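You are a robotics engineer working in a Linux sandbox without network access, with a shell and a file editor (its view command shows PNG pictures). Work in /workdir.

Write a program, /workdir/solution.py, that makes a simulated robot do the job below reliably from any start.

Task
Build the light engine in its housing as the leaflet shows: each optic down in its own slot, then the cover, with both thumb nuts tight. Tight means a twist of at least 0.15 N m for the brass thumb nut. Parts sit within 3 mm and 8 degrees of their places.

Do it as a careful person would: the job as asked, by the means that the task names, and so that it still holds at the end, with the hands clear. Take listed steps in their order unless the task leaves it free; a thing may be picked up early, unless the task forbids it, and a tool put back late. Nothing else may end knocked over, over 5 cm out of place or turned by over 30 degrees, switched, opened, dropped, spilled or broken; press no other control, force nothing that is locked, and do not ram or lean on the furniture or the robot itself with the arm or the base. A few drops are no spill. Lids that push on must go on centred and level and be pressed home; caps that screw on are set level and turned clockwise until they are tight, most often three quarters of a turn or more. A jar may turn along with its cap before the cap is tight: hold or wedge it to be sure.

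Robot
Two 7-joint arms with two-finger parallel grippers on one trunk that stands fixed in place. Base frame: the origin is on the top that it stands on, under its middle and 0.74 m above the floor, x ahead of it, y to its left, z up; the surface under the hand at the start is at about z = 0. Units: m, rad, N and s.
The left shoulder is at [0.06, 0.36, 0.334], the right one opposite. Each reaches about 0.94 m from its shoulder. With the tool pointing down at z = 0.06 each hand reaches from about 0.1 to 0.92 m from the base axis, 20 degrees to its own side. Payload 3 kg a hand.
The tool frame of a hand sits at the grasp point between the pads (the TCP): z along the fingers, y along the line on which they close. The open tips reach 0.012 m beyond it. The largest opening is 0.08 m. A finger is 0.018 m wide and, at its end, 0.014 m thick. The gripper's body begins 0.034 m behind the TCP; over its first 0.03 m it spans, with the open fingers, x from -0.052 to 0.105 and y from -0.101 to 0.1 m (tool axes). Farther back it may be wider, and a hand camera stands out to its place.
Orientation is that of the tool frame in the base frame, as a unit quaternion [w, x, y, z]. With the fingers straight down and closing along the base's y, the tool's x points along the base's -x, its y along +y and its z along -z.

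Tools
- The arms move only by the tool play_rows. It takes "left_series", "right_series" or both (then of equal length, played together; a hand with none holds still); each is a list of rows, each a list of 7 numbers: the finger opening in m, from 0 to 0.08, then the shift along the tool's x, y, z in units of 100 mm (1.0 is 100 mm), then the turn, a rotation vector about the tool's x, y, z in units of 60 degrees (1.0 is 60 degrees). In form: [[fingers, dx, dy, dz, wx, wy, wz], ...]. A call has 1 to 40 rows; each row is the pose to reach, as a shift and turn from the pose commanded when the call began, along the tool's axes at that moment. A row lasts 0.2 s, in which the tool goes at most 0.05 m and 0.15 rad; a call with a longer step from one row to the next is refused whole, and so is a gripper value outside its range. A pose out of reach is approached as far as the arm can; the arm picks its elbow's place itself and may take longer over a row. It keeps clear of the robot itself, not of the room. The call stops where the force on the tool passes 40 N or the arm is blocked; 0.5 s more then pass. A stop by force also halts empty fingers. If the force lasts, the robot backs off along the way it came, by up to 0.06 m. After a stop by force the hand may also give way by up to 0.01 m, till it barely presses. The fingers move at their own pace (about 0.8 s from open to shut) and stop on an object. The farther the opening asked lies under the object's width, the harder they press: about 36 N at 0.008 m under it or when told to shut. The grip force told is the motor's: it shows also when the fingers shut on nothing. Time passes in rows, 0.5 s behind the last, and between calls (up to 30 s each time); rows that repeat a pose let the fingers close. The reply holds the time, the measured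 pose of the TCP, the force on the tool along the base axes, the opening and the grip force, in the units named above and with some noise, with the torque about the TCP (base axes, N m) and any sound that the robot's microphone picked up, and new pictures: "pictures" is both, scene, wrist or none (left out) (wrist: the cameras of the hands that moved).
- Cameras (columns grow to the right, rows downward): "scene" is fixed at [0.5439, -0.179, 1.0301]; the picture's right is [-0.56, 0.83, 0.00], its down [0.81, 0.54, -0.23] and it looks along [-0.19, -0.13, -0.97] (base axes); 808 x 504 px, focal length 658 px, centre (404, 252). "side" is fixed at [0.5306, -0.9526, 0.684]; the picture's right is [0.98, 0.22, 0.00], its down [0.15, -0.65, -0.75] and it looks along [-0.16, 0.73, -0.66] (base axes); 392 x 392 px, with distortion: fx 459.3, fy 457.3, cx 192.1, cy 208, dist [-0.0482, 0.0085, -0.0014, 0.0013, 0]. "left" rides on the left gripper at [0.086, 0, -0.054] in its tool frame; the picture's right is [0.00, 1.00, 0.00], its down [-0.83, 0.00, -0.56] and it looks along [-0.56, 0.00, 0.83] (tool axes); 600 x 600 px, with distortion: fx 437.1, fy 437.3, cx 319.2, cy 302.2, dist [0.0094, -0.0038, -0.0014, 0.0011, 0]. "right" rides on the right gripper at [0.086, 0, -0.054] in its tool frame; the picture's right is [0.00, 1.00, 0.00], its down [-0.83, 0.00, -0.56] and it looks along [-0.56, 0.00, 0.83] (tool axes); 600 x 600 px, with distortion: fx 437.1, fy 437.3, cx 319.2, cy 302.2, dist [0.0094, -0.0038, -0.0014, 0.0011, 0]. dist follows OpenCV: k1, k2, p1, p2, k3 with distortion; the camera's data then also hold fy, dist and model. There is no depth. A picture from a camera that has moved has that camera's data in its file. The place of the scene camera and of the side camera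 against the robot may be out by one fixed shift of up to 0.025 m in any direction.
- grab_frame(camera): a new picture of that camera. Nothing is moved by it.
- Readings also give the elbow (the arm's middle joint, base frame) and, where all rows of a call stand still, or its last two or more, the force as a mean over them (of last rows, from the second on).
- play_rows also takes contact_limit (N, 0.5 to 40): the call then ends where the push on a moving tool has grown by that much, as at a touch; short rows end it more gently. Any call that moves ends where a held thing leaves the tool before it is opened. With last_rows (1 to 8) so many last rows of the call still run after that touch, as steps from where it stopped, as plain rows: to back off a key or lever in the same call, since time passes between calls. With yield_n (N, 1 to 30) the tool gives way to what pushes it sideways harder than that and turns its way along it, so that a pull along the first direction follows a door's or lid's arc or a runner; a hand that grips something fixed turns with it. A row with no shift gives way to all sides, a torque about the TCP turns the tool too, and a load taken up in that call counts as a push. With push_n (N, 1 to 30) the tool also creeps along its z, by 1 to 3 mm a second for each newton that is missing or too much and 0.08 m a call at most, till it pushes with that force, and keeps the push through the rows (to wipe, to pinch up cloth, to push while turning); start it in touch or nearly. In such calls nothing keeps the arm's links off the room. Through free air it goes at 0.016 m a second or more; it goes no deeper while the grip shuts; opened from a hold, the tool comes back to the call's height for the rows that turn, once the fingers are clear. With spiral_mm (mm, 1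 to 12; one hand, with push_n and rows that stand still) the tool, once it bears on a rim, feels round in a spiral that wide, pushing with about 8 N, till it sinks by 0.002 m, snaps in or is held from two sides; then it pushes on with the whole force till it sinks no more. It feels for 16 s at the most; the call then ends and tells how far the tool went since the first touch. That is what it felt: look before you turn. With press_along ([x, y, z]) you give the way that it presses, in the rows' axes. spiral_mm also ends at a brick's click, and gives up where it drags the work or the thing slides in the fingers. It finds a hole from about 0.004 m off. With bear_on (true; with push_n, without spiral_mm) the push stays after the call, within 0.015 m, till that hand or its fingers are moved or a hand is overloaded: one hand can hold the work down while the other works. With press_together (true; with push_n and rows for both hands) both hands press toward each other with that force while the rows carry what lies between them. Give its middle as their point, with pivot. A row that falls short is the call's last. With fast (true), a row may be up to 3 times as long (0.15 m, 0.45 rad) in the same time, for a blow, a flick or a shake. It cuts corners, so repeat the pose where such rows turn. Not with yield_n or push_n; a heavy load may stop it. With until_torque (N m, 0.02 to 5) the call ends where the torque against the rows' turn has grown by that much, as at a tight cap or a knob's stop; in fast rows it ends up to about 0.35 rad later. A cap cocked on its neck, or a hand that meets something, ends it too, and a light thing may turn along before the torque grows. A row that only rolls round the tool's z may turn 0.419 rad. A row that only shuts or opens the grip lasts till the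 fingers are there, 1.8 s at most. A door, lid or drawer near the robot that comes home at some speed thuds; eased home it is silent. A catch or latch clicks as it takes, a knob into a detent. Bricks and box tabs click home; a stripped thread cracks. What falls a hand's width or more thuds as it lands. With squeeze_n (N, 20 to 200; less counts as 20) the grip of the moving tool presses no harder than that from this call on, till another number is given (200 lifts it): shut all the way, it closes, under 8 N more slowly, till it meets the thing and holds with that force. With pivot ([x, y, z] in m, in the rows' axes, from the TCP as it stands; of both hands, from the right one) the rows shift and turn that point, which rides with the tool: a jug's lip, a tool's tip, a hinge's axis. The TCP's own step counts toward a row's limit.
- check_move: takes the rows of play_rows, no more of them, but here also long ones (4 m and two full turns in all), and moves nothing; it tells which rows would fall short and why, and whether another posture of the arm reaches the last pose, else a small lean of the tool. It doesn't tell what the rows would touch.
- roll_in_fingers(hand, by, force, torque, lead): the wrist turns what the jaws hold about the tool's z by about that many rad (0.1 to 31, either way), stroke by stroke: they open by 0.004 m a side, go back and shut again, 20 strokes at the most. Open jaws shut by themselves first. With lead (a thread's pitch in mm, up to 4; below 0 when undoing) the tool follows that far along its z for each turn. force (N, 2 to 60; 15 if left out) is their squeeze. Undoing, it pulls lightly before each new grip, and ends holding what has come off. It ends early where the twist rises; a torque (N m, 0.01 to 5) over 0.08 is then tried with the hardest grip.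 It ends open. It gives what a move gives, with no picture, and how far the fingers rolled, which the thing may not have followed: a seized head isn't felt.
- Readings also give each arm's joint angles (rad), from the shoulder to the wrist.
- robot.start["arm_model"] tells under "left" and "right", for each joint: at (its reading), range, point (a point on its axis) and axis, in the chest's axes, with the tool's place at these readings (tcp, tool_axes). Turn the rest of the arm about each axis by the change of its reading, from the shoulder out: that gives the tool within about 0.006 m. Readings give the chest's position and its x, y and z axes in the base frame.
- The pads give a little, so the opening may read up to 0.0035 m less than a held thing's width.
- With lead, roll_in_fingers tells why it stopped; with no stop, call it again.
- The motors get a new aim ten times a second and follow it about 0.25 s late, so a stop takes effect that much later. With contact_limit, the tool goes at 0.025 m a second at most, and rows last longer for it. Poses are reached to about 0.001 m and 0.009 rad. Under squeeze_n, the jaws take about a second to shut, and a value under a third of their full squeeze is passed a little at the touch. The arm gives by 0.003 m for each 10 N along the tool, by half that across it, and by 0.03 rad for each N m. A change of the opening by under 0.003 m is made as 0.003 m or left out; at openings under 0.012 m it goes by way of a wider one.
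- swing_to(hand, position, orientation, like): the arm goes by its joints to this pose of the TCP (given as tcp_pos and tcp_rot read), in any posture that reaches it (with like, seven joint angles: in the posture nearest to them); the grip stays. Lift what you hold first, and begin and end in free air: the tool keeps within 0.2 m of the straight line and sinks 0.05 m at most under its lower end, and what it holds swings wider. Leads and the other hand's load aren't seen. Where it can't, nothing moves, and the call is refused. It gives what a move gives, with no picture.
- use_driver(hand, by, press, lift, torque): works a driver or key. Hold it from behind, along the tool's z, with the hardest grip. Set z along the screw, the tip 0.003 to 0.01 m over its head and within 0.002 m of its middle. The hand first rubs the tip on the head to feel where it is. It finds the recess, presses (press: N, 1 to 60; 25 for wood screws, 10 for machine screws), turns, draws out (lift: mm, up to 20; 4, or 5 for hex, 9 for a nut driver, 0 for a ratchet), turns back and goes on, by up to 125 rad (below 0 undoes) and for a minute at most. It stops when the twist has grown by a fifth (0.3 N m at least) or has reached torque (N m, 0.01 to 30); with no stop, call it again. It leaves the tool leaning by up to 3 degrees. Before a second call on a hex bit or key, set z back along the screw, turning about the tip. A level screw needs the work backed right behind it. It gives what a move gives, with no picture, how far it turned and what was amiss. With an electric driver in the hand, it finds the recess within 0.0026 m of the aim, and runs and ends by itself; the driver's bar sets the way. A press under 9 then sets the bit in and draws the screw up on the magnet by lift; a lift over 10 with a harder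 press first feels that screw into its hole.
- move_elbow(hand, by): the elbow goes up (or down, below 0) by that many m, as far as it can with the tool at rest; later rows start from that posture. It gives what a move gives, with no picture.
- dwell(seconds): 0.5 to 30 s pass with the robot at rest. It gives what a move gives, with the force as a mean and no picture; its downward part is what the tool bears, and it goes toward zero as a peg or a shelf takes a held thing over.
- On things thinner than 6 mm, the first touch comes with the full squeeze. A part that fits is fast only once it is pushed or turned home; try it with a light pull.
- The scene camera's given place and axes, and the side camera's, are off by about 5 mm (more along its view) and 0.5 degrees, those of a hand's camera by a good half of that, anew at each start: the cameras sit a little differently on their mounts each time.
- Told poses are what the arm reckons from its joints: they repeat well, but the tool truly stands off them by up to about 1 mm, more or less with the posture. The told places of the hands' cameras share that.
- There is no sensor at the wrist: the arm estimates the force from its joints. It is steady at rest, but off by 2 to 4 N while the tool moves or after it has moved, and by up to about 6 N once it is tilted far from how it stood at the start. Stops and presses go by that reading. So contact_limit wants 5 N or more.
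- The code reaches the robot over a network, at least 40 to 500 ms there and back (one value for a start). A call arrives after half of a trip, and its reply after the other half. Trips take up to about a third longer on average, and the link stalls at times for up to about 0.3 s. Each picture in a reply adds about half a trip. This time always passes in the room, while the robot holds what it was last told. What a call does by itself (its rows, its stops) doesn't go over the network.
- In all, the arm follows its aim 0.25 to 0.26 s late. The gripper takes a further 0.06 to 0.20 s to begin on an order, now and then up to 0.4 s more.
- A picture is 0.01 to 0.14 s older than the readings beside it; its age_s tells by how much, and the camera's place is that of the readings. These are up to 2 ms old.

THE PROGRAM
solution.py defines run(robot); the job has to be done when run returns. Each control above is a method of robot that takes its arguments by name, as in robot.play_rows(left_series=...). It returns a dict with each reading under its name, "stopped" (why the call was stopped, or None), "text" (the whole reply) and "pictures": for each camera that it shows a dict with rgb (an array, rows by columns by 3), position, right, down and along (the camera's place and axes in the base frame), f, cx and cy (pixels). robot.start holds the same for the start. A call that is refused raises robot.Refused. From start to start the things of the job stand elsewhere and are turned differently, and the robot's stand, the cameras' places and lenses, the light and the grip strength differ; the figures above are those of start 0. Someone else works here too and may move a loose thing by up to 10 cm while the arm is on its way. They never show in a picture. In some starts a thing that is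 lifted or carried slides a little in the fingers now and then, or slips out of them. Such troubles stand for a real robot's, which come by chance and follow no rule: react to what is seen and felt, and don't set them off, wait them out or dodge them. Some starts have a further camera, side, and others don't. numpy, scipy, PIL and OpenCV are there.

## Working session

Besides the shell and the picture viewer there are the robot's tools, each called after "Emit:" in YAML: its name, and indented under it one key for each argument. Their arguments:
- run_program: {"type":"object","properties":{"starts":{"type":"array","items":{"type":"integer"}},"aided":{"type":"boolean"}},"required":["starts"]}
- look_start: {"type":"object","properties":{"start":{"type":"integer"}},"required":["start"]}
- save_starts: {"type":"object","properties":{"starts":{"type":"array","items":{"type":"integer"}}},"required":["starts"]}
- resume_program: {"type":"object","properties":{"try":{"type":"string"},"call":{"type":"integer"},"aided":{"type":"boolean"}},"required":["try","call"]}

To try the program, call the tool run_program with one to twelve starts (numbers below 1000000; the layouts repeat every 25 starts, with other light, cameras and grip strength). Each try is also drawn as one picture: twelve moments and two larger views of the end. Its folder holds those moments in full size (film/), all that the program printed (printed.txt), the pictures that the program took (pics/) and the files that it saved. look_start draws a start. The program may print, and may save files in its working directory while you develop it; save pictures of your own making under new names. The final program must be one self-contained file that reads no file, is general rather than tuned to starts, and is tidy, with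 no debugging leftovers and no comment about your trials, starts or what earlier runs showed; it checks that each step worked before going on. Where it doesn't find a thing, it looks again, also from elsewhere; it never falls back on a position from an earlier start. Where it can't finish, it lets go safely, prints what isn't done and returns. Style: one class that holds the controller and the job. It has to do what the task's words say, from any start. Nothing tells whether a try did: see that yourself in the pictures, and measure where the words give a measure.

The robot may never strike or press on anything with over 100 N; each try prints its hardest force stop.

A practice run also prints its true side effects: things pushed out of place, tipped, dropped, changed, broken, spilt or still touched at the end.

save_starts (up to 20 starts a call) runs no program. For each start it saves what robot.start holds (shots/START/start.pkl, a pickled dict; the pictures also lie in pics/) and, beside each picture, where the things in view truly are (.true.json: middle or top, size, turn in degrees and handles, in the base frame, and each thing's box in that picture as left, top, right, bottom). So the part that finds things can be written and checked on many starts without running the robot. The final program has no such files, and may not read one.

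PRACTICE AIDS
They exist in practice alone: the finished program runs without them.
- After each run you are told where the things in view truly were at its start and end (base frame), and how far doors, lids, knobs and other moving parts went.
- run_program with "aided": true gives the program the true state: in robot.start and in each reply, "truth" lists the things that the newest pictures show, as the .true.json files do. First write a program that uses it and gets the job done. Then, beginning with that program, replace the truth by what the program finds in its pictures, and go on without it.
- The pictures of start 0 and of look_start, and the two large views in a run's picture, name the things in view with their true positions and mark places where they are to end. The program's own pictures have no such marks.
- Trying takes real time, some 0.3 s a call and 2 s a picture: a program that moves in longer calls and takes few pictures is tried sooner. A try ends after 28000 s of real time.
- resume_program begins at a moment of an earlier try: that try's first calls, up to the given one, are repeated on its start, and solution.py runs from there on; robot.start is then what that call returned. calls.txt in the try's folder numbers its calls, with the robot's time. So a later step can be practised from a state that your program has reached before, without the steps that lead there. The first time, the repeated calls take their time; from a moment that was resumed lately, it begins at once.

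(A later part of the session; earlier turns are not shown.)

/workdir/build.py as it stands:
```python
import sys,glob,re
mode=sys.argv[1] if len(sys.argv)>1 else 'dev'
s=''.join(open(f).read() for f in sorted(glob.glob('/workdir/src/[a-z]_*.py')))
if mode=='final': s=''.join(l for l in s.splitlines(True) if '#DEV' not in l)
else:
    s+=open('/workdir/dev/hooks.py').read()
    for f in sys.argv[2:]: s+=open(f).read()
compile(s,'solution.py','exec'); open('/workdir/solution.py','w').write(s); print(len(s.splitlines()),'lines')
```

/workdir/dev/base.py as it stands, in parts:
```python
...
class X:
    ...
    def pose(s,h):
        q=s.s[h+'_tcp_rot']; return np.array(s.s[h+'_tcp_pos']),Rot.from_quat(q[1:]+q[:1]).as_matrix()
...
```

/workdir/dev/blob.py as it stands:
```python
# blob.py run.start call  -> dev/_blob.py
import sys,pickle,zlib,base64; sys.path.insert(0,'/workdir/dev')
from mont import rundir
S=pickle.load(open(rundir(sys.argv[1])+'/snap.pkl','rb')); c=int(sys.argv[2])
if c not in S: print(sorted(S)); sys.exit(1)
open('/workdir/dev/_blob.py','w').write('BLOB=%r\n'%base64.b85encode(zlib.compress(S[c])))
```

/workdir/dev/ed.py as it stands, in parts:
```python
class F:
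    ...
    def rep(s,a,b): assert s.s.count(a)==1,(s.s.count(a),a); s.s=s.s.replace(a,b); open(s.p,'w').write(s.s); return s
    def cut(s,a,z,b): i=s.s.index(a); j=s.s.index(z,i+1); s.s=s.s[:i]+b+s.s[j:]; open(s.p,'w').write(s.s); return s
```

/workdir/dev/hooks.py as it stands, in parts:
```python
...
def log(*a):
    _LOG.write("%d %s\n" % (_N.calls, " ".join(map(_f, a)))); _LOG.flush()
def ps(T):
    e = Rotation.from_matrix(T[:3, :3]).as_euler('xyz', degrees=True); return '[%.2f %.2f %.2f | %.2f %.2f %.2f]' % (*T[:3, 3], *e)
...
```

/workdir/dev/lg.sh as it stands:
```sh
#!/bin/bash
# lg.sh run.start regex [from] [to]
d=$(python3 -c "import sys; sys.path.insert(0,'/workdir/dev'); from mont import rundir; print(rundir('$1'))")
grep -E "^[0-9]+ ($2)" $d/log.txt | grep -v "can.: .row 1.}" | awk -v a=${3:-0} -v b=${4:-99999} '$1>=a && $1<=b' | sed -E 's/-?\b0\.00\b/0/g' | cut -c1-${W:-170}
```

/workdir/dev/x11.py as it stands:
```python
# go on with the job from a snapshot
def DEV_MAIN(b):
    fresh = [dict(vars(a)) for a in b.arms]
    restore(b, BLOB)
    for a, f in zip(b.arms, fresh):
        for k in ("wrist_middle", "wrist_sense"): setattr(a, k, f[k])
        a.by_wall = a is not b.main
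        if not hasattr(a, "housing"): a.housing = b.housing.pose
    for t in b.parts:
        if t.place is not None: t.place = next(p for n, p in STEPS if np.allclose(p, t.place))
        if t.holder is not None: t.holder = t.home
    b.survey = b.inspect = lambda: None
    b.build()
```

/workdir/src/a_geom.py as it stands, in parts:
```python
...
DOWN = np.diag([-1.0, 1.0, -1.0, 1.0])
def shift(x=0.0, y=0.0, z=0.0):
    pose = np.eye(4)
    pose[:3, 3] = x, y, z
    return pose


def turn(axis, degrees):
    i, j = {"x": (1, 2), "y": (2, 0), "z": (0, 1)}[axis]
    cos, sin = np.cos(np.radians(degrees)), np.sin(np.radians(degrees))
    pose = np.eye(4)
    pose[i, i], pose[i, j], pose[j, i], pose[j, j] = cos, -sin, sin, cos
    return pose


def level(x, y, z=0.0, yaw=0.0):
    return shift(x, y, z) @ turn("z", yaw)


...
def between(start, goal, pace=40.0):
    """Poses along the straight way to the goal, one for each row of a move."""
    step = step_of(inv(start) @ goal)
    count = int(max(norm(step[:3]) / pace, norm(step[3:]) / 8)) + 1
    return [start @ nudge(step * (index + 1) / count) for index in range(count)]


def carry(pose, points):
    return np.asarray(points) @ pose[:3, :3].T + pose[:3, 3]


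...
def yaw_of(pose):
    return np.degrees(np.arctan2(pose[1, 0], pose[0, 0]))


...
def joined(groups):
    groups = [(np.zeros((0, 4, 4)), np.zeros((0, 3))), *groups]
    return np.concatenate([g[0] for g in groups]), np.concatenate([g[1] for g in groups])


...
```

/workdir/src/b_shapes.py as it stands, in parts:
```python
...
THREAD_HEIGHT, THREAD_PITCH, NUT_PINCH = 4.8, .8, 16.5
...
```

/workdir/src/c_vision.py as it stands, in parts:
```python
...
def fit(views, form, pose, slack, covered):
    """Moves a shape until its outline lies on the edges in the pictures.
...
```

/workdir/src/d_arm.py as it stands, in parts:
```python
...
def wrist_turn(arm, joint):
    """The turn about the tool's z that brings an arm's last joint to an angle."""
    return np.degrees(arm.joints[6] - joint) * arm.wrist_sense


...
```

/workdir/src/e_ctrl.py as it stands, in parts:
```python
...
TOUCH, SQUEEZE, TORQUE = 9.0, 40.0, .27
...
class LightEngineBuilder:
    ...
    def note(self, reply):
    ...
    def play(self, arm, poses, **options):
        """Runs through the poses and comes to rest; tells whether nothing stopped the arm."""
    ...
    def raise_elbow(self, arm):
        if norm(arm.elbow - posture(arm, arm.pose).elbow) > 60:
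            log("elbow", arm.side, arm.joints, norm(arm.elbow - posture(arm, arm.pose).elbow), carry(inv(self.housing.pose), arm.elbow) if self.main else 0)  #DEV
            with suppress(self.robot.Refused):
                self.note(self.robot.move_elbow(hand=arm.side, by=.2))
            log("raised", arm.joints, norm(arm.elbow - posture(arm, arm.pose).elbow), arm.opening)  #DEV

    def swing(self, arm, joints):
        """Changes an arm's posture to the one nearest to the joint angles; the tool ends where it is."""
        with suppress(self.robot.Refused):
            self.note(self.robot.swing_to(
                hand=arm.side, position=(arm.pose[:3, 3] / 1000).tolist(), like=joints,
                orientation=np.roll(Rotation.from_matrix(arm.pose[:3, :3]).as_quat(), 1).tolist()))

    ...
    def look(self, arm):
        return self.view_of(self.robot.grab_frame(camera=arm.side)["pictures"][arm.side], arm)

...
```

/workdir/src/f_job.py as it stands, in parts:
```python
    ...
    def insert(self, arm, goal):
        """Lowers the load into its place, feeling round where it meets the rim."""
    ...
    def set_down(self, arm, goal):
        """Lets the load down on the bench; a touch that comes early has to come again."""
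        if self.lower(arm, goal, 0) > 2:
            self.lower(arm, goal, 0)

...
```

```bash
cd /workdir && ls runs/050_start80 | head; sed -n '800,826p' runs/050_start80/calls.txt | cut -c1-220; W=300 bash dev/lg.sh 50.80 "." 795 826 | cut -c1-260
```

```text
calls.txt
film
film.png
log.txt
pics
printed.txt
rec.pkl
snap.pkl
solution.py
800 1931.3 s play_rows
801 1931.9 s check_move
802 1932.4 s check_move
803 1939.6 s play_rows
804 1942.4 s play_rows
805 1942.8 s grab_frame
806 1944.9 s play_rows
807 1946.6 s play_rows
808 1949.6 s play_rows
809 1951.3 s play_rows
810 1952.8 s play_rows
811 1954.4 s play_rows
812 1957.0 s play_rows
813 1957.5 s check_move
814 1962.4 s play_rows
815 1962.9 s grab_frame
816 1966.8 s play_rows
817 1970.5 s play_rows
818 1972.5 s play_rows
819 2041.6 s roll_in_fingers
820 2042.0 s grab_frame
821 2049.4 s play_rows
822 2053.3 s play_rows
823 2055.7 s move_elbow
824 2120.2 s roll_in_fingers
825 2120.6 s grab_frame
826 2128.0 s play_rows
795 STEP nut
802 option right nut 19.51 [0 0 16.50 | 180.00 0 -60.00] 22 [83, 559, 16, -25, 0, 0] [21, 371, 70, -21, 0, 0]
805 locate nut 0.97 144 [128.25 194.09 0 | 0 0 -16.87] [0.17 -0.91 0 | 0 0 0]
809 closing 23.20 23.00 [0.20 0 -0.10]
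810 closing 20.00 22.30 [0 0 0]
811 gripped 22.00 [1.10 -0.80 1.20] [-0.15 -0.29 -0.80 | 0.45 0.38 0.05]
815 housing 0.98 90 [0.31 -0.30 -0.12 | 0 0 0.02]
816 STOP touch
816 lowered 4.59 [-1.14 -0.36 -4.60 | -0.19 -0.29 -0.11] [1.10 -0.90 -0.90] [0.414, 0.096, -0.045, 2.801]
818 lowered 1.39 [0.39 -0.08 -1.39 | -0.13 -0.14 0.25] [-6.10 -4.40 13.00] [0.415, 0.106, -0.047, 2.805]
819 STOP the arm was blocked; the commanded pose is now the measured one
819 roll 3.14 3  ['the right upper arm leant on something, up to 631 N', 'hardest press of base, trunk or arm so far: 630 N', 'stops so far: 1']
820 nut 0.92 193 [-0.25 1.83 6.55 | 0 0 0] [1.93 5.58 25.79 | 179.85 -1.21 103.94] [2.0, 0.97, -1.368, 2.669, 1.456, 0.941, 2.063]
822 elbow right [1.986, 0.887, -1.347, 2.676, 1.396, 0.873, -0.403] 290.37 [-274.98 -103.81 520.44]
823 raised [1.353, 0.185, -0.862, 2.782, 0.524, 0.278, 0.133] 59.01 34.90
824 roll 17.80 7  ['hardest press of base, trunk or arm so far: 630 N', 'stops so far: 1']
825 nut 0.90 194 [-0.23 1.07 3.60 | 0 0 0] [0.01 1.13 22.49 | -179.80 -0.43 125.90] [1.531, 0.26, -0.997, 2.756, 0.764, 0.325, 2.066]
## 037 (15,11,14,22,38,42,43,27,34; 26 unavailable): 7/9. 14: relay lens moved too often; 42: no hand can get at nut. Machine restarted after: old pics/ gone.
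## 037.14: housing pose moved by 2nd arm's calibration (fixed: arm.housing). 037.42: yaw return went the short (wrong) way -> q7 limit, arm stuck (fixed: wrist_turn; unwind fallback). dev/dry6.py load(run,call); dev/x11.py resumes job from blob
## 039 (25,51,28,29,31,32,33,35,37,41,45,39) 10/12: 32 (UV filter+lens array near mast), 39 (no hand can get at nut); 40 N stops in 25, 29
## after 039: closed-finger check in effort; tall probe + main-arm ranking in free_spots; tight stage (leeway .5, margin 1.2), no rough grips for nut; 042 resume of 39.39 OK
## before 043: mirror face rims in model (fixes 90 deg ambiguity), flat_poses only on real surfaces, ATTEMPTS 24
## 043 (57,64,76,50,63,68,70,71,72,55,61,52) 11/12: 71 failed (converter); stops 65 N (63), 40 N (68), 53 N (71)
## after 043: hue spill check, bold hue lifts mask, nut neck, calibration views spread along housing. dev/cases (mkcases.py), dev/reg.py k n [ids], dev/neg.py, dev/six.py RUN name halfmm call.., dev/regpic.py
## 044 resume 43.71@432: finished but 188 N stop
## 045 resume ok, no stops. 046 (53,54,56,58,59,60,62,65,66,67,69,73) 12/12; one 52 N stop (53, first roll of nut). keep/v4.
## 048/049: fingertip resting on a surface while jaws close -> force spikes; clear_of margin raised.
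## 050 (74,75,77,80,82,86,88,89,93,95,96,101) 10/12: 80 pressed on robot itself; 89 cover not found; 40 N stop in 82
```

```bash
cd /workdir && cat > dev/x22.py <<'EOF'
# short rolls
def DEV_MAIN(b):
    arm = b.arms[1]
    b.note(b.robot.dwell(seconds=.5))
    p0 = arm.pose; print("start", arm.joints, ps(p0), _N.t)
    for by in (1.0, 1.6, 2.0, 2.0, 2.4, 2.4):
        t = _N.t
        r = b.note(b.robot.roll_in_fingers(hand="right", by=by, lead=THREAD_PITCH, force=20, torque=TORQUE))
        arm.gap = arm.opening
        print(by, r["fingers rolled"], r["strokes"], r["stopped"], arm.joints, ps(inv(p0) @ arm.pose), "%.1f s" % (_N.t - t), arm.opening, arm.force)
        back = [arm.pose @ turn("z", share * wrist_turn(arm, arm.wrist_middle - 1.0)) for share in np.linspace(0, 1, 21)]
        b.play(arm, back)
        print("  back", arm.joints, ps(inv(p0) @ arm.pose))
    print([l for l in r["text"].splitlines() if not l.startswith(("left", "right", "chest"))])
EOF
python3 build.py dev dev/x22.py; grep -n "THREAD_\|NUT_PINCH" src/b_shapes.py; sed -n '/^def between/,/^$/p' src/a_geom.py
```

```text
2074 lines
70:# A nut meets its thread at this height over the cover; it is held at NUT_PINCH over its foot.
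71:THREAD_HEIGHT, THREAD_PITCH, NUT_PINCH = 4.8, .8, 16.5
231:        pinches=[pinch((0, 0, NUT_PINCH), turn("z", yaw)[:3, 0], 22) for yaw in range(0, 180, 30)], depth=3.7)
def between(start, goal, pace=40.0):
    """Poses along the straight way to the goal, one for each row of a move."""
    step = step_of(inv(start) @ goal)
    count = int(max(norm(step[:3]) / pace, norm(step[3:]) / 8)) + 1
    return [start @ nudge(step * (index + 1) / count) for index in range(count)]
```

Emit:
resume_program:
  try: "050_start80"
  call: 818

```text
start 80: the program ran to its end; ended at 2056 s after 13 calls; force stops 0; side effects: none; picture: runs/051_start80/film.png
truly, at the start (base frame, m): ultraviolet filter middle [0.408, -0.374, 0.027], turned -27.0 degrees; lens array middle [0.364, -0.459, 0.027], turned -27.0 degrees; lens array middle [0.438, -0.461, 0.027], turned -27.0 degrees; polarising converter middle [0.481, -0.375, 0.027], turned -27.0 degrees; condenser middle [0.394, -0.546, 0.027], turned -27.0 degrees; yellow colour splitter middle [0.423, -0.489, 0.027], turned -27.0 degrees; pink colour splitter middle [0.379, -0.43, 0.027], turned -27.0 degrees; fold mirror middle [0.335, -0.516, 0.027], turned -27.0 degrees; fold mirror middle [0.467, -0.404, 0.027], turned -27.0 degrees; fold mirror middle [0.423, -0.345, 0.027], turned -27.0 degrees; relay lens middle [0.393, -0.402, 0.027], turned -27.0 degrees; blue picture panel middle [0.452, -0.432, 0.034], turned -27.0 degrees; green picture panel middle [0.35, -0.487, 0.034], turned -27.0 degrees; red picture panel middle [0.408, -0.518, 0.034], turned -27.0 degrees; cross prism middle [0.17, -0.277, 0.017], turned -159.0 degrees; flanged objective middle [0.266, -0.366, 0.02], turned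 -5.0 degrees
truly, at the end (base frame, m): ultraviolet filter middle [0.209, -0.029, 0.031], turned 45.0 degrees; lens array middle [0.226, -0.046, 0.031], turned 45.0 degrees; lens array middle [0.243, -0.063, 0.031], turned 45.0 degrees; polarising converter middle [0.26, -0.08, 0.031], turned 45.0 degrees; condenser middle [0.278, -0.099, 0.031], turned 45.0 degrees; yellow colour splitter middle [0.308, -0.129, 0.031], turned 90.0 degrees; pink colour splitter middle [0.346, -0.166, 0.031], turned 90.0 degrees; fold mirror middle [0.26, -0.176, 0.031], turned 90.0 degrees; fold mirror middle [0.383, -0.204, 0.031], turned 90.0 degrees; fold mirror middle [0.335, -0.252, 0.031], turned 0.0 degrees; relay lens middle [0.359, -0.228, 0.031], turned -45.0 degrees; blue picture panel middle [0.281, -0.197, 0.038], turned 45.0 degrees; green picture panel middle [0.315, -0.197, 0.038], turned -45.0 degrees; red picture panel middle [0.315, -0.231, 0.038], turned 45.0 degrees; cross prism middle [0.298, -0.214, 0.029], turned -45.0 degrees; flanged objective middle [0.26, -0.252, 0.032], turned -45.0 degrees
start [0.415, 0.106, -0.047, 2.805, 0.019, 0.237, -0.433] [406.60 -228.60 77.20 | 179.87 -0.32 -135.23] 1974.0
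1.0 0.995 1 None [0.569, 0.133, -0.18, 2.794, 0.112, 0.223, 0.501] [-2.43 -0.71 4.88 | -0.05 0.05 57.29] 6.5 s 35.3 [ 0.9 -0.2  0.1]
  back [0.147, 0.134, 0.188, 2.794, -0.099, 0.22, -1.635] [-2.44 -0.99 5.38 | 0.13 -0.10 -73.63]
1.6 1.606 2 None [0.394, 0.126, -0.024, 2.805, 0.047, 0.213, -0.141] [-0.17 0.41 5.20 | -0.34 -0.31 18.06] 8.1 s 35.3 [ 1.  -0.3 -1.2]
  back [0.103, 0.133, 0.229, 2.8, -0.115, 0.222, -1.669] [-0.10 0.34 5.70 | 0.07 -0.19 -76.25]
2.0 2.007 2 None [0.426, 0.127, -0.054, 2.8, 0.049, 0.222, 0.211] [-0.74 0.27 5.30 | -0.23 0.01 38.12] 8.4 s 35.6 [ 0.6 -1.6 -1.4]
  back [0.073, 0.134, 0.251, 2.8, -0.154, 0.216, -1.632] [-0.74 0.27 5.60 | 0.24 0.11 -75.89]
2.0 2.007 2 None [0.403, 0.129, -0.033, 2.803, 0.031, 0.209, 0.232] [-0.81 0.06 5.80 | -0.21 -0.34 38.58] 8.8 s 33.099999999999994 [ 0.3 -1.4  0.1]
  back [0.033, 0.136, 0.288, 2.8, -0.164, 0.215, -1.648] [-0.88 0.41 5.70 | 0.38 -0.10 -77.07]
2.4 2.409 2 None [0.44, 0.131, -0.065, 2.803, 0.058, 0.206, 0.595] [-1.02 -0.15 6.09 | -0.44 -0.24 60.64] 8.5 s 35.6 [ 1.2 -0.3 -1.5]
  back [0.0, 0.141, 0.314, 2.796, -0.183, 0.218, -1.618] [-0.82 -0.51 6.49 | 0.27 -0.31 -75.90]
2.4 2.409 2 None [0.414, 0.129, -0.044, 2.803, 0.028, 0.209, 0.641] [-0.67 0.62 6.10 | -0.22 -0.27 61.80] 8.9 s 35.3 [ 0.2 -0.7 -1.3]
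  back [-0.033, 0.141, 0.344, 2.798, -0.204, 0.216, -1.625] [-1.02 0.70 6.30 | 0.33 -0.20 -77.59]
['time: 2050.3', 'fingers rolled: 2.409', 'strokes: 2']
```

```bash
cd /workdir && cat runs/046_*/log.txt runs/050_*/log.txt runs/043_*/log.txt | grep -B1 -E "^[0-9]+ roll " | grep STOP | sed -E 's/^[0-9]+ //; s/[0-9]+\.[0-9]+/N/g' | sort | uniq -c | sort -rn; for s in 74 75 77; do W=200 bash dev/lg.sh 50.$s " roll |twist| nut [0-9]" | grep -v -E "option|seek|locate|seat|examined|candidate" | cut -c1-150; done
```

```text
    131 STOP the twist at the wrist rose to the torque asked for
      1 STOP touch
      1 STOP the force on the tool passed its limit at 52 N (the readings are from after the stop); the commanded pose is now the measured one
      1 STOP the arm was blocked; the commanded pose is now the measured one
```

```bash
cd /workdir && for s in 74 75 77 82 86; do grep -E "^[0-9]+ (roll |STOP the twist|nut [0-9])" runs/050_start$s/log.txt | sed -E 's/\[.hardest.*//; s/at the wrist rose.*//' | cut -c1-110; done; grep -n "^6[23][0-9] " runs/046_start53/log.txt | sed -n '/lowered/,$p' | head -12 | cut -c1-220
```

```text
687 roll 3.14 2  []
688 nut 0.91 211 [1.44 -0.38 5.94 | 0.00 0.00 0.00] [-0.97 -1.76 20.60 | -179.90 -0.12 0.55] [0.499, 0.073, 0.
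691 roll 18.68 7  []
692 nut 0.97 206 [1.51 -0.36 3.46 | 0.00 0.00 0.00] [0.31 -0.20 20.80 | -179.38 0.43 4.00] [0.625, 0.068, 0.26
695 STOP the twist 
695 roll 14.94 7  []
696 nut 0.89 203 [0.72 0.27 1.29 | 0.00 0.00 0.00] [0.52 -0.27 18.10 | -179.86 0.06 45.30] [0.567, 0.08, 0.312
699 STOP the twist 
699 roll 2.30 3  []
700 nut 0.89 205 [0.40 0.14 0.83 | 0.00 0.00 0.00] [0.16 -0.48 17.70 | 179.98 -0.05 94.60] [0.447, 0.087, 0.41
721 roll 3.14 2  []
722 nut 0.91 206 [-0.54 0.44 5.40 | -0.00 0.00 0.00] [-0.84 0.29 21.79 | -179.93 0.78 179.69] [1.021, 0.309, -
725 roll 18.33 7  []
726 nut 0.90 208 [-0.81 0.41 3.07 | -0.00 0.00 0.00] [-0.13 0.14 17.89 | -179.42 -0.40 175.41] [1.042, 0.333, 
729 STOP the twist 
729 roll 16.00 8  []
730 nut 0.89 204 [0.24 -0.29 0.85 | -0.00 0.00 0.00] [-0.13 0.42 16.09 | 179.93 0.41 -37.75] [0.325, 0.225, -0
733 STOP the twist 
733 roll 0.79 2  []
734 nut 0.94 204 [0.81 -0.02 1.21 | -0.00 0.00 0.00] [1.07 -0.21 17.09 | 179.98 0.31 -14.23] [0.213, 0.216, -0
754 roll 3.14 2  []
755 nut 0.96 199 [1.04 1.18 5.60 | -0.00 0.00 0.00] [-0.27 -0.05 21.60 | 179.77 -0.25 60.07] [0.576, 0.058, 0.
758 roll 18.68 7  []
759 nut 0.96 198 [1.03 1.14 3.09 | -0.00 0.00 0.00] [0.72 -0.30 19.90 | 179.39 0.11 64.14] [0.677, 0.066, 0.21
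762 STOP the twist 
762 roll 17.12 8  []
763 nut 0.89 198 [-0.37 0.39 0.23 | -0.00 0.00 0.00] [0.31 -0.32 16.30 | -179.97 0.40 155.05] [0.461, 0.087, 0
766 STOP the twist 
766 roll 0.93 2  []
767 nut 0.88 199 [-0.57 -0.13 0.55 | -0.00 0.00 0.00] [0.23 -0.02 17.50 | -179.89 0.36 -179.30] [0.377, 0.086,
898 roll 3.14 2  []
899 nut 0.91 196 [-0.61 -1.15 6.01 | -0.00 0.00 0.00] [-0.02 -1.34 21.82 | 179.82 -0.21 -119.84] [0.963, 0.288
902 roll 17.98 7  []
903 nut 0.92 198 [-0.65 -1.28 3.73 | -0.00 0.00 0.00] [-0.33 -0.18 19.52 | -179.61 0.54 -117.73] [0.927, 0.29,
906 STOP the twist 
906 roll 16.93 8  []
907 nut 0.96 200 [0.97 -0.82 1.24 | -0.00 0.00 0.00] [-0.43 -0.20 17.22 | -179.74 0.52 -17.06] [0.422, 0.227, 
910 roll 6.09 9  []
911 nut 0.92 197 [-1.32 -1.20 2.01 | -0.00 0.00 0.00] [0.71 -0.21 18.92 | 179.91 -0.03 -140.06] [1.689, 1.176,
915 roll 11.19 7  []
916 nut 0.94 197 [-1.62 -1.21 2.03 | -0.00 0.00 0.00] [2.02 -0.07 19.92 | 179.98 -0.40 -147.99] [1.703, 1.197,
563 roll 3.14 3  []
564 nut 0.91 202 [-0.86 0.25 5.06 | -0.00 0.00 0.00] [-0.41 0.24 22.22 | -179.67 -0.02 179.59] [0.904, 0.342, 
567 roll 18.50 7  []
568 nut 0.90 203 [0.80 -0.03 2.80 | -0.00 0.00 0.00] [-0.12 0.24 19.32 | -179.87 -0.07 15.70] [0.045, 0.674, 1
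572 STOP the twist 
572 roll 16.02 8  []
573 nut 0.93 200 [-0.32 0.27 0.82 | -0.00 0.00 0.00] [0.09 0.17 17.92 | 179.85 -0.57 159.15] [0.422, 0.447, 0.
577 STOP the twist 
577 roll 1.76 3  []
578 nut 0.89 202 [-0.23 0.49 0.94 | -0.00 0.00 0.00] [-0.12 -0.19 17.52 | -179.89 -0.12 114.18] [0.377, 0.464,
650 roll 3.14 2  []
651 nut 0.94 206 [-0.51 -0.35 5.51 | -0.00 0.00 -0.00] [-0.09 0.29 22.43 | 179.95 -0.41 -120.11] [0.99, 0.295,
654 roll 17.98 7  []
655 nut 0.94 205 [-0.84 -0.62 3.22 | -0.00 0.00 -0.00] [-0.38 0.21 20.33 | -179.69 -0.44 -119.85] [0.93, 0.288
658 STOP the twist 
658 roll 16.93 8  []
659 nut 0.94 209 [0.50 0.07 1.15 | -0.00 0.00 -0.00] [-0.05 0.11 16.53 | -179.40 -0.41 -14.47] [0.452, 0.232, 
662 STOP the twist 
662 roll 3.96 4  []
663 nut 0.91 204 [0.50 0.55 1.12 | -0.00 0.00 -0.00] [-0.33 0.03 17.93 | -179.97 0.09 31.99] [0.358, 0.222, -0
510 roll 3.14 2  ['stops so far: 1, the hardest at 40 N']
511 nut 0.93 203 [-0.41 0.37 5.24 | -0.00 0.00 0.00] [0.51 -0.62 21.56 | 179.98 0.58 179.96] [0.829, 0.056, 0.
514 roll 18.85 7  ['stops so far: 1, the hardest at 40 N']
515 nut 0.95 204 [-0.42 0.35 2.91 | -0.00 0.00 0.00] [0.94 -0.06 19.36 | -179.90 0.26 176.83] [0.71, 0.068, 0.
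518 STOP the twist 
518 roll 15.78 8  ['stops so far: 1, the hardest at 40 N']
519 nut 0.89 201 [1.14 -0.45 0.75 | -0.00 0.00 0.00] [1.09 0.09 16.66 | 179.98 0.31 -23.00] [0.26, 0.099, 0.57
522 STOP the twist 
522 roll 7.26 5  ['stops so far: 1, the hardest at 40 N']
523 nut 0.90 204 [0.95 -0.68 0.81 | -0.00 0.00 0.00] [1.09 0.09 16.76 | -179.69 0.41 -49.63] [0.358, 0.093, 0.
606 roll 3.14 3  ['stops so far: 1, the hardest at 40 N']
607 nut 0.92 202 [0.35 0.34 5.51 | -0.00 0.00 0.00] [-0.05 -0.25 22.16 | -179.91 -0.15 30.04] [0.895, 1.11, 0.
610 roll 17.80 7  ['stops so far: 1, the hardest at 40 N']
611 nut 0.89 206 [-0.51 -1.62 3.75 | -0.00 0.00 0.00] [-0.51 -0.44 20.06 | -179.22 -0.45 -91.51] [0.689, 1.182
614 STOP the twist 
614 roll 17.21 8  ['stops so far: 1, the hardest at 40 N']
615 nut 0.89 205 [1.04 -0.59 1.62 | -0.00 0.00 0.00] [-0.50 -0.44 17.56 | -179.64 -1.21 -20.84] [0.775, 1.147,
618 STOP the twist 
618 roll 9.27 7  ['stops so far: 1, the hardest at 40 N']
619 nut 0.92 200 [0.70 0.53 1.10 | -0.00 0.00 0.00] [1.03 0.29 18.36 | 179.92 0.04 25.00] [0.81, 1.133, 0.342,
639 roll 3.14 3  []
640 nut 0.94 194 [0.38 -0.77 5.23 | 0.00 0.00 -0.00] [0.30 0.29 21.91 | 179.89 0.02 -89.93] [0.367, 0.157, 0.7
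643 roll 18.50 7  []
644 nut 0.98 196 [-0.39 1.18 3.39 | 0.00 0.00 -0.00] [0.16 0.15 19.01 | -179.37 0.78 110.18] [0.913, 0.122, 0.
647 STOP the twist 
647 roll 16.37 8  []
648 nut 0.95 193 [0.25 -0.91 0.88 | 0.00 0.00 -0.00] [0.09 -0.35 17.22 | 179.43 -0.04 -89.16] [0.382, 0.178, 0
651 STOP the twist 
651 roll 3.46 5  []
652 nut 0.96 193 [1.05 -0.63 1.05 | 0.00 0.00 -0.00] [0.24 -0.21 16.92 | 179.99 0.40 -48.56] [0.232, 0.211, 0.
751 roll 3.14 3  []
752 nut 0.91 192 [-0.04 0.69 5.35 | 0.00 0.00 0.00] [-0.30 -0.38 23.94 | 179.85 -0.12 89.75] [0.086, 0.108, 0.
755 roll 17.98 7  []
756 nut 0.96 195 [0.82 -1.11 3.23 | 0.00 0.00 0.00] [-0.23 -0.17 18.54 | 179.63 0.33 -41.62] [0.522, 0.127, -0
759 STOP the twist 
759 roll 17.37 8  []
760 nut 0.93 195 [0.71 0.33 0.86 | 0.00 0.00 0.00] [0.05 -0.17 16.04 | 180.00 0.87 30.84] [0.321, 0.134, 0.031
763 STOP the twist 
763 roll 4.40 5  []
764 nut 0.92 193 [0.12 0.16 0.58 | 0.00 0.00 0.00] [-0.52 -0.59 17.04 | 179.91 0.08 71.22] [0.682, 0.138, -0.2
```

```bash
cd /workdir && cat dev/ed.py && python3 - <<'EOF'
import sys; sys.path.insert(0,'dev')
from ed import F
f=F('f')
f.cut('    def tighten(self, arm, seat):','    def set_down(self', '''    def rewind(self, arm, nut_pose):
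        """Centres the open fingers on a nut and turns them back to where a stroke begins."""
        centred = level(*carry(nut_pose, (0, 0, NUT_PINCH)), yaw_of(arm.pose @ DOWN)) @ DOWN
        spin = wrist_turn(arm, arm.wrist_middle) - np.degrees(STROKE / 2)
        back = [centred @ turn("z", share * spin) for share in np.linspace(0, 1, int(abs(spin) / 8) + 2)]
        self.play(arm, between(arm.pose, centred, 3) + back, contact_limit=TOUCH)
        self.raise_elbow(arm)

    def roll(self, arm, seat, height, strokes):
        """Turns a nut clockwise; gives how far it should have sunk, and whether it withstood the torque."""
        due = 0
        for stroke in strokes:
            reply = self.note(self.robot.roll_in_fingers(
                hand=arm.side, by=stroke, lead=THREAD_PITCH, force=20, torque=TORQUE))
            arm.gap, due = arm.opening, due + THREAD_PITCH * reply["fingers rolled"] / (2 * np.pi)
            self.rewind(arm, seat @ shift(z=max(height - due, 0)))
            log("stroke", reply[f"{arm.side}_joint angles"], arm.joints)  #DEV
            if reply["stopped"]:
                return due, "rose to the torque" in reply["stopped"]
        return due, False

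    def tighten(self, arm, seat):
        """Runs a nut down its stud until, on the cover, it has twice withstood the fingers.

        Either the twist rises to the torque, or the firm fingers roll on and the nut sinks no more.
        The strokes are short, since a wrist near the end of its range makes the elbow swing.
        """
        nut, height, stands = arm.load, THREAD_HEIGHT, 0
        nut.pose, arm.load, arm.held = seat, None, None
        for strokes in ([1.0], *[[STROKE] * 7] * 7):
            due, withstood = self.roll(arm, seat, height, strokes)
            found = fit([self.look(arm)], nut.form, seat @ shift(z=height), (1, 1, 2, 0, 0, 0), joined([]))
            before, height = height, found.pose[2, 3] - seat[2, 3]
            log("nut", found.support, found.count, inv(seat) @ found.pose, inv(seat) @ arm.pose, arm.joints)  #DEV
            if found.support < .5:
                raise RuntimeError("the nut is not on its stud")
            stands += height < 3 and (withstood or due > 1 and before - height < due / 3)
            if stands == 2:
                return
        raise RuntimeError("the nut does not get tight")

''')
F('e').rep("TOUCH, SQUEEZE, TORQUE = 9.0, 40.0, .27","TOUCH, SQUEEZE, TORQUE, STROKE = 9.0, 40.0, .27, 2.4")
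EOF
grep -n "def set_down" -B3 -A3 src/f_job.py; python3 dev/blob.py 50.80 795 && python3 build.py dev dev/_blob.py dev/x11.py
```

```text
class F:
    def __init__(s,n): import glob; s.p=glob.glob(f'/workdir/src/{n}_*.py')[0] if len(n)==1 else '/workdir/'+n; s.s=open(s.p).read()
    def rep(s,a,b): assert s.s.count(a)==1,(s.s.count(a),a); s.s=s.s.replace(a,b); open(s.p,'w').write(s.s); return s
    def cut(s,a,z,b): i=s.s.index(a); j=s.s.index(z,i+1); s.s=s.s[:i]+b+s.s[j:]; open(s.p,'w').write(s.s); return s
385-                return
386-        raise RuntimeError("the nut does not get tight")
387-
388:    def set_down(self, arm, goal):
389-        """Lets the load down on the bench; a touch that comes early has to come again."""
390-        if self.lower(arm, goal, 0) > 2:
391-            self.lower(arm, goal, 0)
2089 lines
```

Emit:
resume_program:
  try: "050_start80"
  call: 795

```text
start 80: the program ran to its end; ended at 2256 s after 69 calls; force stops 0; side effects: none; picture: runs/052_start80/film.png
truly, at the start (base frame, m): ultraviolet filter middle [0.408, -0.374, 0.027], turned -27.0 degrees; lens array middle [0.364, -0.459, 0.027], turned -27.0 degrees; lens array middle [0.438, -0.461, 0.027], turned -27.0 degrees; polarising converter middle [0.481, -0.375, 0.027], turned -27.0 degrees; condenser middle [0.394, -0.546, 0.027], turned -27.0 degrees; yellow colour splitter middle [0.423, -0.489, 0.027], turned -27.0 degrees; pink colour splitter middle [0.379, -0.43, 0.027], turned -27.0 degrees; fold mirror middle [0.335, -0.516, 0.027], turned -27.0 degrees; fold mirror middle [0.467, -0.404, 0.027], turned -27.0 degrees; fold mirror middle [0.423, -0.345, 0.027], turned -27.0 degrees; relay lens middle [0.393, -0.402,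 0.027], turned -27.0 degrees; blue picture panel middle [0.452, -0.432, 0.034], turned -27.0 degrees; green picture panel middle [0.35, -0.487, 0.034], turned -27.0 degrees; red picture panel middle [0.408, -0.518, 0.034], turned -27.0 degrees; cross prism middle [0.17, -0.277, 0.017], turned -159.0 degrees; flanged objective middle [0.266, -0.366, 0.02], turned -5.0 degrees
truly, at the end (base frame, m): ultraviolet filter middle [0.209, -0.029, 0.031], turned 45.0 degrees; lens array middle [0.226, -0.046, 0.031], turned 45.0 degrees; lens array middle [0.243, -0.063, 0.031], turned 45.0 degrees; polarising converter middle [0.26, -0.08, 0.031], turned 45.0 degrees; condenser middle [0.278, -0.099, 0.031], turned 45.0 degrees; yellow colour splitter middle [0.308, -0.129, 0.031], turned 90.0 degrees; pink colour splitter middle [0.346, -0.166, 0.031], turned 90.0 degrees; fold mirror middle [0.26, -0.176, 0.031], turned 90.0 degrees; fold mirror middle [0.383, -0.204, 0.031], turned 90.0 degrees; fold mirror middle [0.335, -0.252, 0.031], turned 0.0 degrees; relay lens middle [0.359, -0.228, 0.031], turned -45.0 degrees; blue picture panel middle [0.281, -0.197, 0.038], turned 45.0 degrees; green picture panel middle [0.315, -0.197, 0.038], turned -45.0 degrees; red picture panel middle [0.315, -0.231, 0.038], turned 45.0 degrees; cross prism middle [0.298, -0.214, 0.029], turned -45.0 degrees; flanged objective middle [0.26, -0.252, 0.032], turned -45.0 degrees
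All optics sit in their slots, the cover is on and both thumb nuts are tight.
```

```bash
cd /workdir && grep -E "^[0-9]+ (roll |STOP|nut [0-9]|stroke|lowered|elbow|END|SETB)" runs/052_start80/log.txt | cut -c1-170
```

```text
22 STOP touch
22 lowered 1.73 [0.73 0.39 -1.73 | 0.15 -0.14 0.09] [0.90 -0.80 1.30] [0.407, 0.106, -0.04, 2.808]
23 roll 0.99 1  []
24 stroke [0.543, 0.108, -0.161, 2.806, 0.065, 0.23, 0.539] [0.113, 0.12, 0.22, 2.801, -0.113, 0.225, -1.868]
25 nut 0.93 203 [0.93 1.11 6.09 | -0.00 0.00 0.00] [0.11 0.43 20.93 | -179.97 0.11 27.45] [0.113, 0.12, 0.22, 2.801, -0.113, 0.225, -1.868]
26 roll 2.41 2  []
27 stroke [0.471, 0.117, -0.094, 2.806, 0.051, 0.216, 0.421] [0.084, 0.115, 0.25, 2.805, -0.089, 0.229, -1.894]
28 roll 2.41 2  []
29 stroke [0.428, 0.11, -0.054, 2.805, 0.047, 0.227, 0.417] [0.061, 0.119, 0.265, 2.803, -0.166, 0.227, -1.833]
30 roll 2.41 2  []
31 stroke [0.408, 0.115, -0.04, 2.801, 0.014, 0.229, 0.442] [0.014, 0.119, 0.309, 2.805, -0.152, 0.227, -1.873]
32 roll 2.41 2  []
33 stroke [0.384, 0.113, -0.017, 2.806, 0.003, 0.218, 0.422] [-0.012, 0.12, 0.333, 2.801, -0.164, 0.232, -1.871]
34 roll 2.41 2  []
35 stroke [0.349, 0.113, 0.016, 2.808, 0.005, 0.216, 0.407] [-0.04, 0.129, 0.354, 2.798, -0.197, 0.232, -1.841]
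36 roll 2.41 2  []
37 stroke [0.337, 0.119, 0.024, 2.803, -0.002, 0.223, 0.421] [-0.044, 0.126, 0.361, 2.796, -0.202, 0.241, -1.838]
38 roll 2.41 2  []
39 stroke [0.325, 0.117, 0.035, 2.803, -0.023, 0.223, 0.435] [-0.084, 0.129, 0.393, 2.798, -0.213, 0.236, -1.861]
40 nut 0.94 200 [0.85 1.05 3.97 | -0.00 0.00 0.00] [0.40 -0.06 20.63 | 179.74 0.23 30.94] [-0.084, 0.129, 0.393, 2.798, -0.213, 0.236, -1.861]
41 roll 2.41 2  []
42 stroke [0.302, 0.119, 0.056, 2.803, -0.024, 0.223, 0.414] [-0.105, 0.134, 0.407, 2.8, -0.251, 0.222, -1.831]
43 roll 2.41 2  []
44 stroke [0.298, 0.122, 0.056, 2.803, -0.051, 0.218, 0.431] [-0.131, 0.134, 0.431, 2.805, -0.237, 0.216, -1.859]
45 roll 2.41 2  []
46 stroke [0.29, 0.12, 0.065, 2.808, -0.04, 0.208, 0.408] [-0.131, 0.136, 0.433, 2.8, -0.227, 0.225, -1.862]
47 roll 2.41 2  []
48 stroke [0.281, 0.122, 0.075, 2.803, -0.031, 0.218, 0.403] [-0.129, 0.14, 0.429, 2.796, -0.257, 0.229, -1.82]
49 roll 2.41 2  []
50 stroke [0.283, 0.126, 0.072, 2.801, -0.03, 0.216, 0.415] [-0.136, 0.14, 0.431, 2.8, -0.265, 0.216, -1.815]
51 roll 2.41 2  []
52 stroke [0.283, 0.124, 0.07, 2.805, -0.049, 0.213, 0.433] [-0.159, 0.145, 0.454, 2.794, -0.265, 0.232, -1.841]
53 roll 2.41 2  []
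54 stroke [0.274, 0.127, 0.08, 2.803, -0.042, 0.213, 0.405] [-0.134, 0.141, 0.428, 2.798, -0.293, 0.223, -1.803]
55 nut 0.93 200 [0.67 1.13 1.86 | -0.00 0.00 0.00] [0.34 -0.25 18.43 | 179.95 -0.30 31.30] [-0.134, 0.141, 0.428, 2.798, -0.293, 0.223, -1.803]
56 roll 2.41 2  []
57 stroke [0.278, 0.127, 0.075, 2.801, -0.049, 0.216, 0.424] [-0.152, 0.147, 0.445, 2.796, -0.293, 0.22, -1.812]
58 STOP the twist at the wrist rose to the torque asked for
58 roll 1.22 3  []
59 stroke [0.124, 0.133, 0.208, 2.801, -0.124, 0.208, -0.386] [-0.168, 0.147, 0.457, 2.796, -0.3, 0.22, -1.861]
60 nut 0.94 199 [0.57 1.19 1.61 | -0.00 0.00 0.00] [-0.24 -0.09 18.23 | -179.77 -0.07 34.75] [-0.168, 0.147, 0.457, 2.796, -0.3, 0.22, -1.861]
61 roll 2.41 3  []
62 stroke [0.182, 0.131, 0.157, 2.801, -0.098, 0.213, -0.047] [-0.176, 0.148, 0.468, 2.793, -0.295, 0.232, -1.848]
63 STOP the twist at the wrist rose to the torque asked for
63 roll 0.02 2  []
64 stroke [-0.169, 0.148, 0.459, 2.793, -0.295, 0.227, -1.81] [-0.201, 0.152, 0.485, 2.791, -0.319, 0.229, -1.963]
65 nut 0.93 203 [0.38 1.35 1.24 | -0.00 0.00 0.00] [-0.26 0.23 17.73 | 179.97 -0.05 41.38] [-0.201, 0.152, 0.485, 2.791, -0.319, 0.229, -1.963]
69 END sim 2256.20 cpu 2.04 wall 209.31
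```

```bash
cd /workdir; grep -n "STEP" runs/050_start89/log.txt | tail -3; W=230 bash dev/lg.sh 50.89 "." 640 760 | cut -c1-230
```

```text
267:516 STEP objective
315:649 STEP cover
469:    self.work_through(len(STEPS))
649 seat mirror 3 0.85 0.73 252 [0.76 -0.90 -0.20 | -2.25 -0.42 -0.86]
649 seat green panel 3 0.88 0.79 192 [0.68 0.06 1.37 | 0.67 0.63 -0.78]
649 seat lens array 3 1.00 0.91 103 [0.08 -2.53 0.57 | -2.06 -0.12 -0.17]
649 seat pink splitter 3 0.87 0.74 130 [0.54 -0.92 1.10 | -2.03 0.86 0.25]
649 seat relay lens 3 0.97 0.81 97 [1.76 -0.34 0.65 | 0.51 -0.61 0.23]
649 seat ultraviolet filter 3 0.92 0.82 92 [0.15 -0.94 0.66 | 0.62 -0.21 -0.12]
649 seat mirror 3 0.78 0.65 235 [-0.31 -1.99 1.65 | -2.20 0.30 -0.14]
649 seat condenser 3 0.87 0.79 119 [-0.41 -2.20 0.14 | -1.37 0.48 -0.40]
649 seat red panel 3 0.90 0.79 164 [1.16 0.92 1.22 | -0.66 -0.10 -0.19]
649 seat yellow splitter 3 0.92 0.85 133 [1.56 2.04 1.47 | 2.19 -0.83 -0.24]
649 seat lens array 3 0.95 0.86 107 [0.02 -1.35 1.10 | 0.40 0.47 0.29]
649 seat blue panel 3 0.83 0.76 183 [-0.49 -0.64 0.73 | 0.12 -0.49 0.17]
649 seat mirror 3 0.81 0.66 282 [0.18 0.57 1.51 | 0.56 0.36 -0.50]
649 seat converter 3 0.86 0.77 111 [-0.14 -1.49 0.67 | 0.26 0.06 -0.78]
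649 seat objective 3 0.89 0.86 273 [1.69 -0.60 0.74 | -0.06 -0.73 0.42]
649 seat prism 3 0.89 0.84 237 [-0.60 -0.24 1.29 | 1.07 0.55 -0.09]
649 STEP cover
653 elbow left [0.897, -0.679, -0.229, 2.087, -0.141, 1.724, 0.18] 67.84 [-755.25 272.34 631.48]
654 raised [0.572, -0.653, -0.03, 2.091, -0.017, 1.71, 0.03] 8.90 39.00
656 option right cover 15.98 [0 0 20.50 | 180.00 0 180.00] 10 [75, 436, 20, 26, 0, 0] [36, 344, 70, 54, 0, 0]
658 locate cover 0.79 539 [175.03 59.72 0 | 0 0 146.44] [-0.25 0.31 0 | 0 0 0.32]
662 closing 11.20 11.70 [-0.10 0 0]
663 closing 8.00 9.70 [0.10 -0.30 0]
664 gripped 9.70 [-0.90 1.10 0.50] [-0.43 0.67 -0.80 | 0.11 -0.03 0.04]
668 housing 1.00 32 [-0.13 0.07 0 | 0 0 -0.01]
669 STOP touch
669 lowered 13.05 [-0.67 -0.93 -13.06 | 0.16 0.19 0.17] [-0.90 0.50 -0.70] [0.705, 0.028, -0.066, 2.892]
671 STOP touch
671 lowered 12.75 [-0.11 0.06 -12.75 | -0.10 0.17 0.17] [-0.80 1.40 0] [0.702, 0.028, -0.066, 2.892]
673 STOP touch
673 lowered 12.45 [-0.11 0.06 -12.45 | -0.10 0.17 0.17] [-0.60 0.50 -0.50] [0.698, 0.028, -0.063, 2.892]
675 STOP touch
675 lowered 12.65 [0.24 -0.81 -12.65 | -0.05 0.28 0.17] [-2.60 -0.70 1.60] [0.686, 0.024, -0.056, 2.901]
677 STOP touch
677 lowered 12.35 [0.96 -0.57 -12.35 | 0.18 -0.07 0.17] [-2.20 1.80 0.10] [0.688, 0.03, -0.052, 2.892]
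679 STOP touch
679 lowered 12.15 [-0.32 0.41 -12.15 | -0.03 0.02 -0.20] [-2.40 2.10 -2.90] [0.688, 0.03, -0.052, 2.894]
681 STOP touch
681 lowered 11.85 [-0.04 0.13 -11.85 | -0.65 0.03 -0.20] [-1.20 0.70 -1.70] [0.682, 0.031, -0.049, 2.887]
683 STOP touch
683 lowered 11.75 [-0.67 -0.37 -11.75 | 0.03 -0.13 -0.09] [-0.80 -0.90 -1.00] [0.679, 0.033, -0.04, 2.892]
687 lowered -0.10 [-0.16 0.39 0.10 | 0.05 -0.22 -0.20] [-2.60 0.30 -0.40] [0.559, 0.445, -0.014, 2.47]
689 SETBACK the cover does not go into its place
698 rack 0.77 146 [528.27 -425.57 -0.65 | 0 0 -77.83]
698 candidate cover 3 0.63 109.09 [458.43 -121.04 17.71 | 158.11 0.23 150.11]
707 examined cover 6 0 0 None
710 seek cover 0.91 0.92 188 [457.17 -120.53 0 | 0 0 150.01]
710 seek cover 0.91 0.92 188 [457.17 -120.53 0 | 0 0 150.01]
719 rack 0.81 124 [528.38 -425.60 -0.63 | 0 0 -77.79]
719 candidate cover 3 0.63 107.20 [457.03 -120.56 19.46 | 154.37 -0.02 150.00]
728 examined cover 6 0 0 None
737 rack 0.72 157 [528.50 -425.70 -0.64 | 0 0 -77.84]
737 candidate cover 3 0.63 103.97 [460.86 -122.75 19.46 | -154.43 -0.17 -29.93]
746 examined cover 6 0 0 None
755 rack 0 0 [528.50 -425.70 -0.64 | 0 0 -77.84]
755 candidate cover 3 0 0 None
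755 examined cover 3 0 0 None
```

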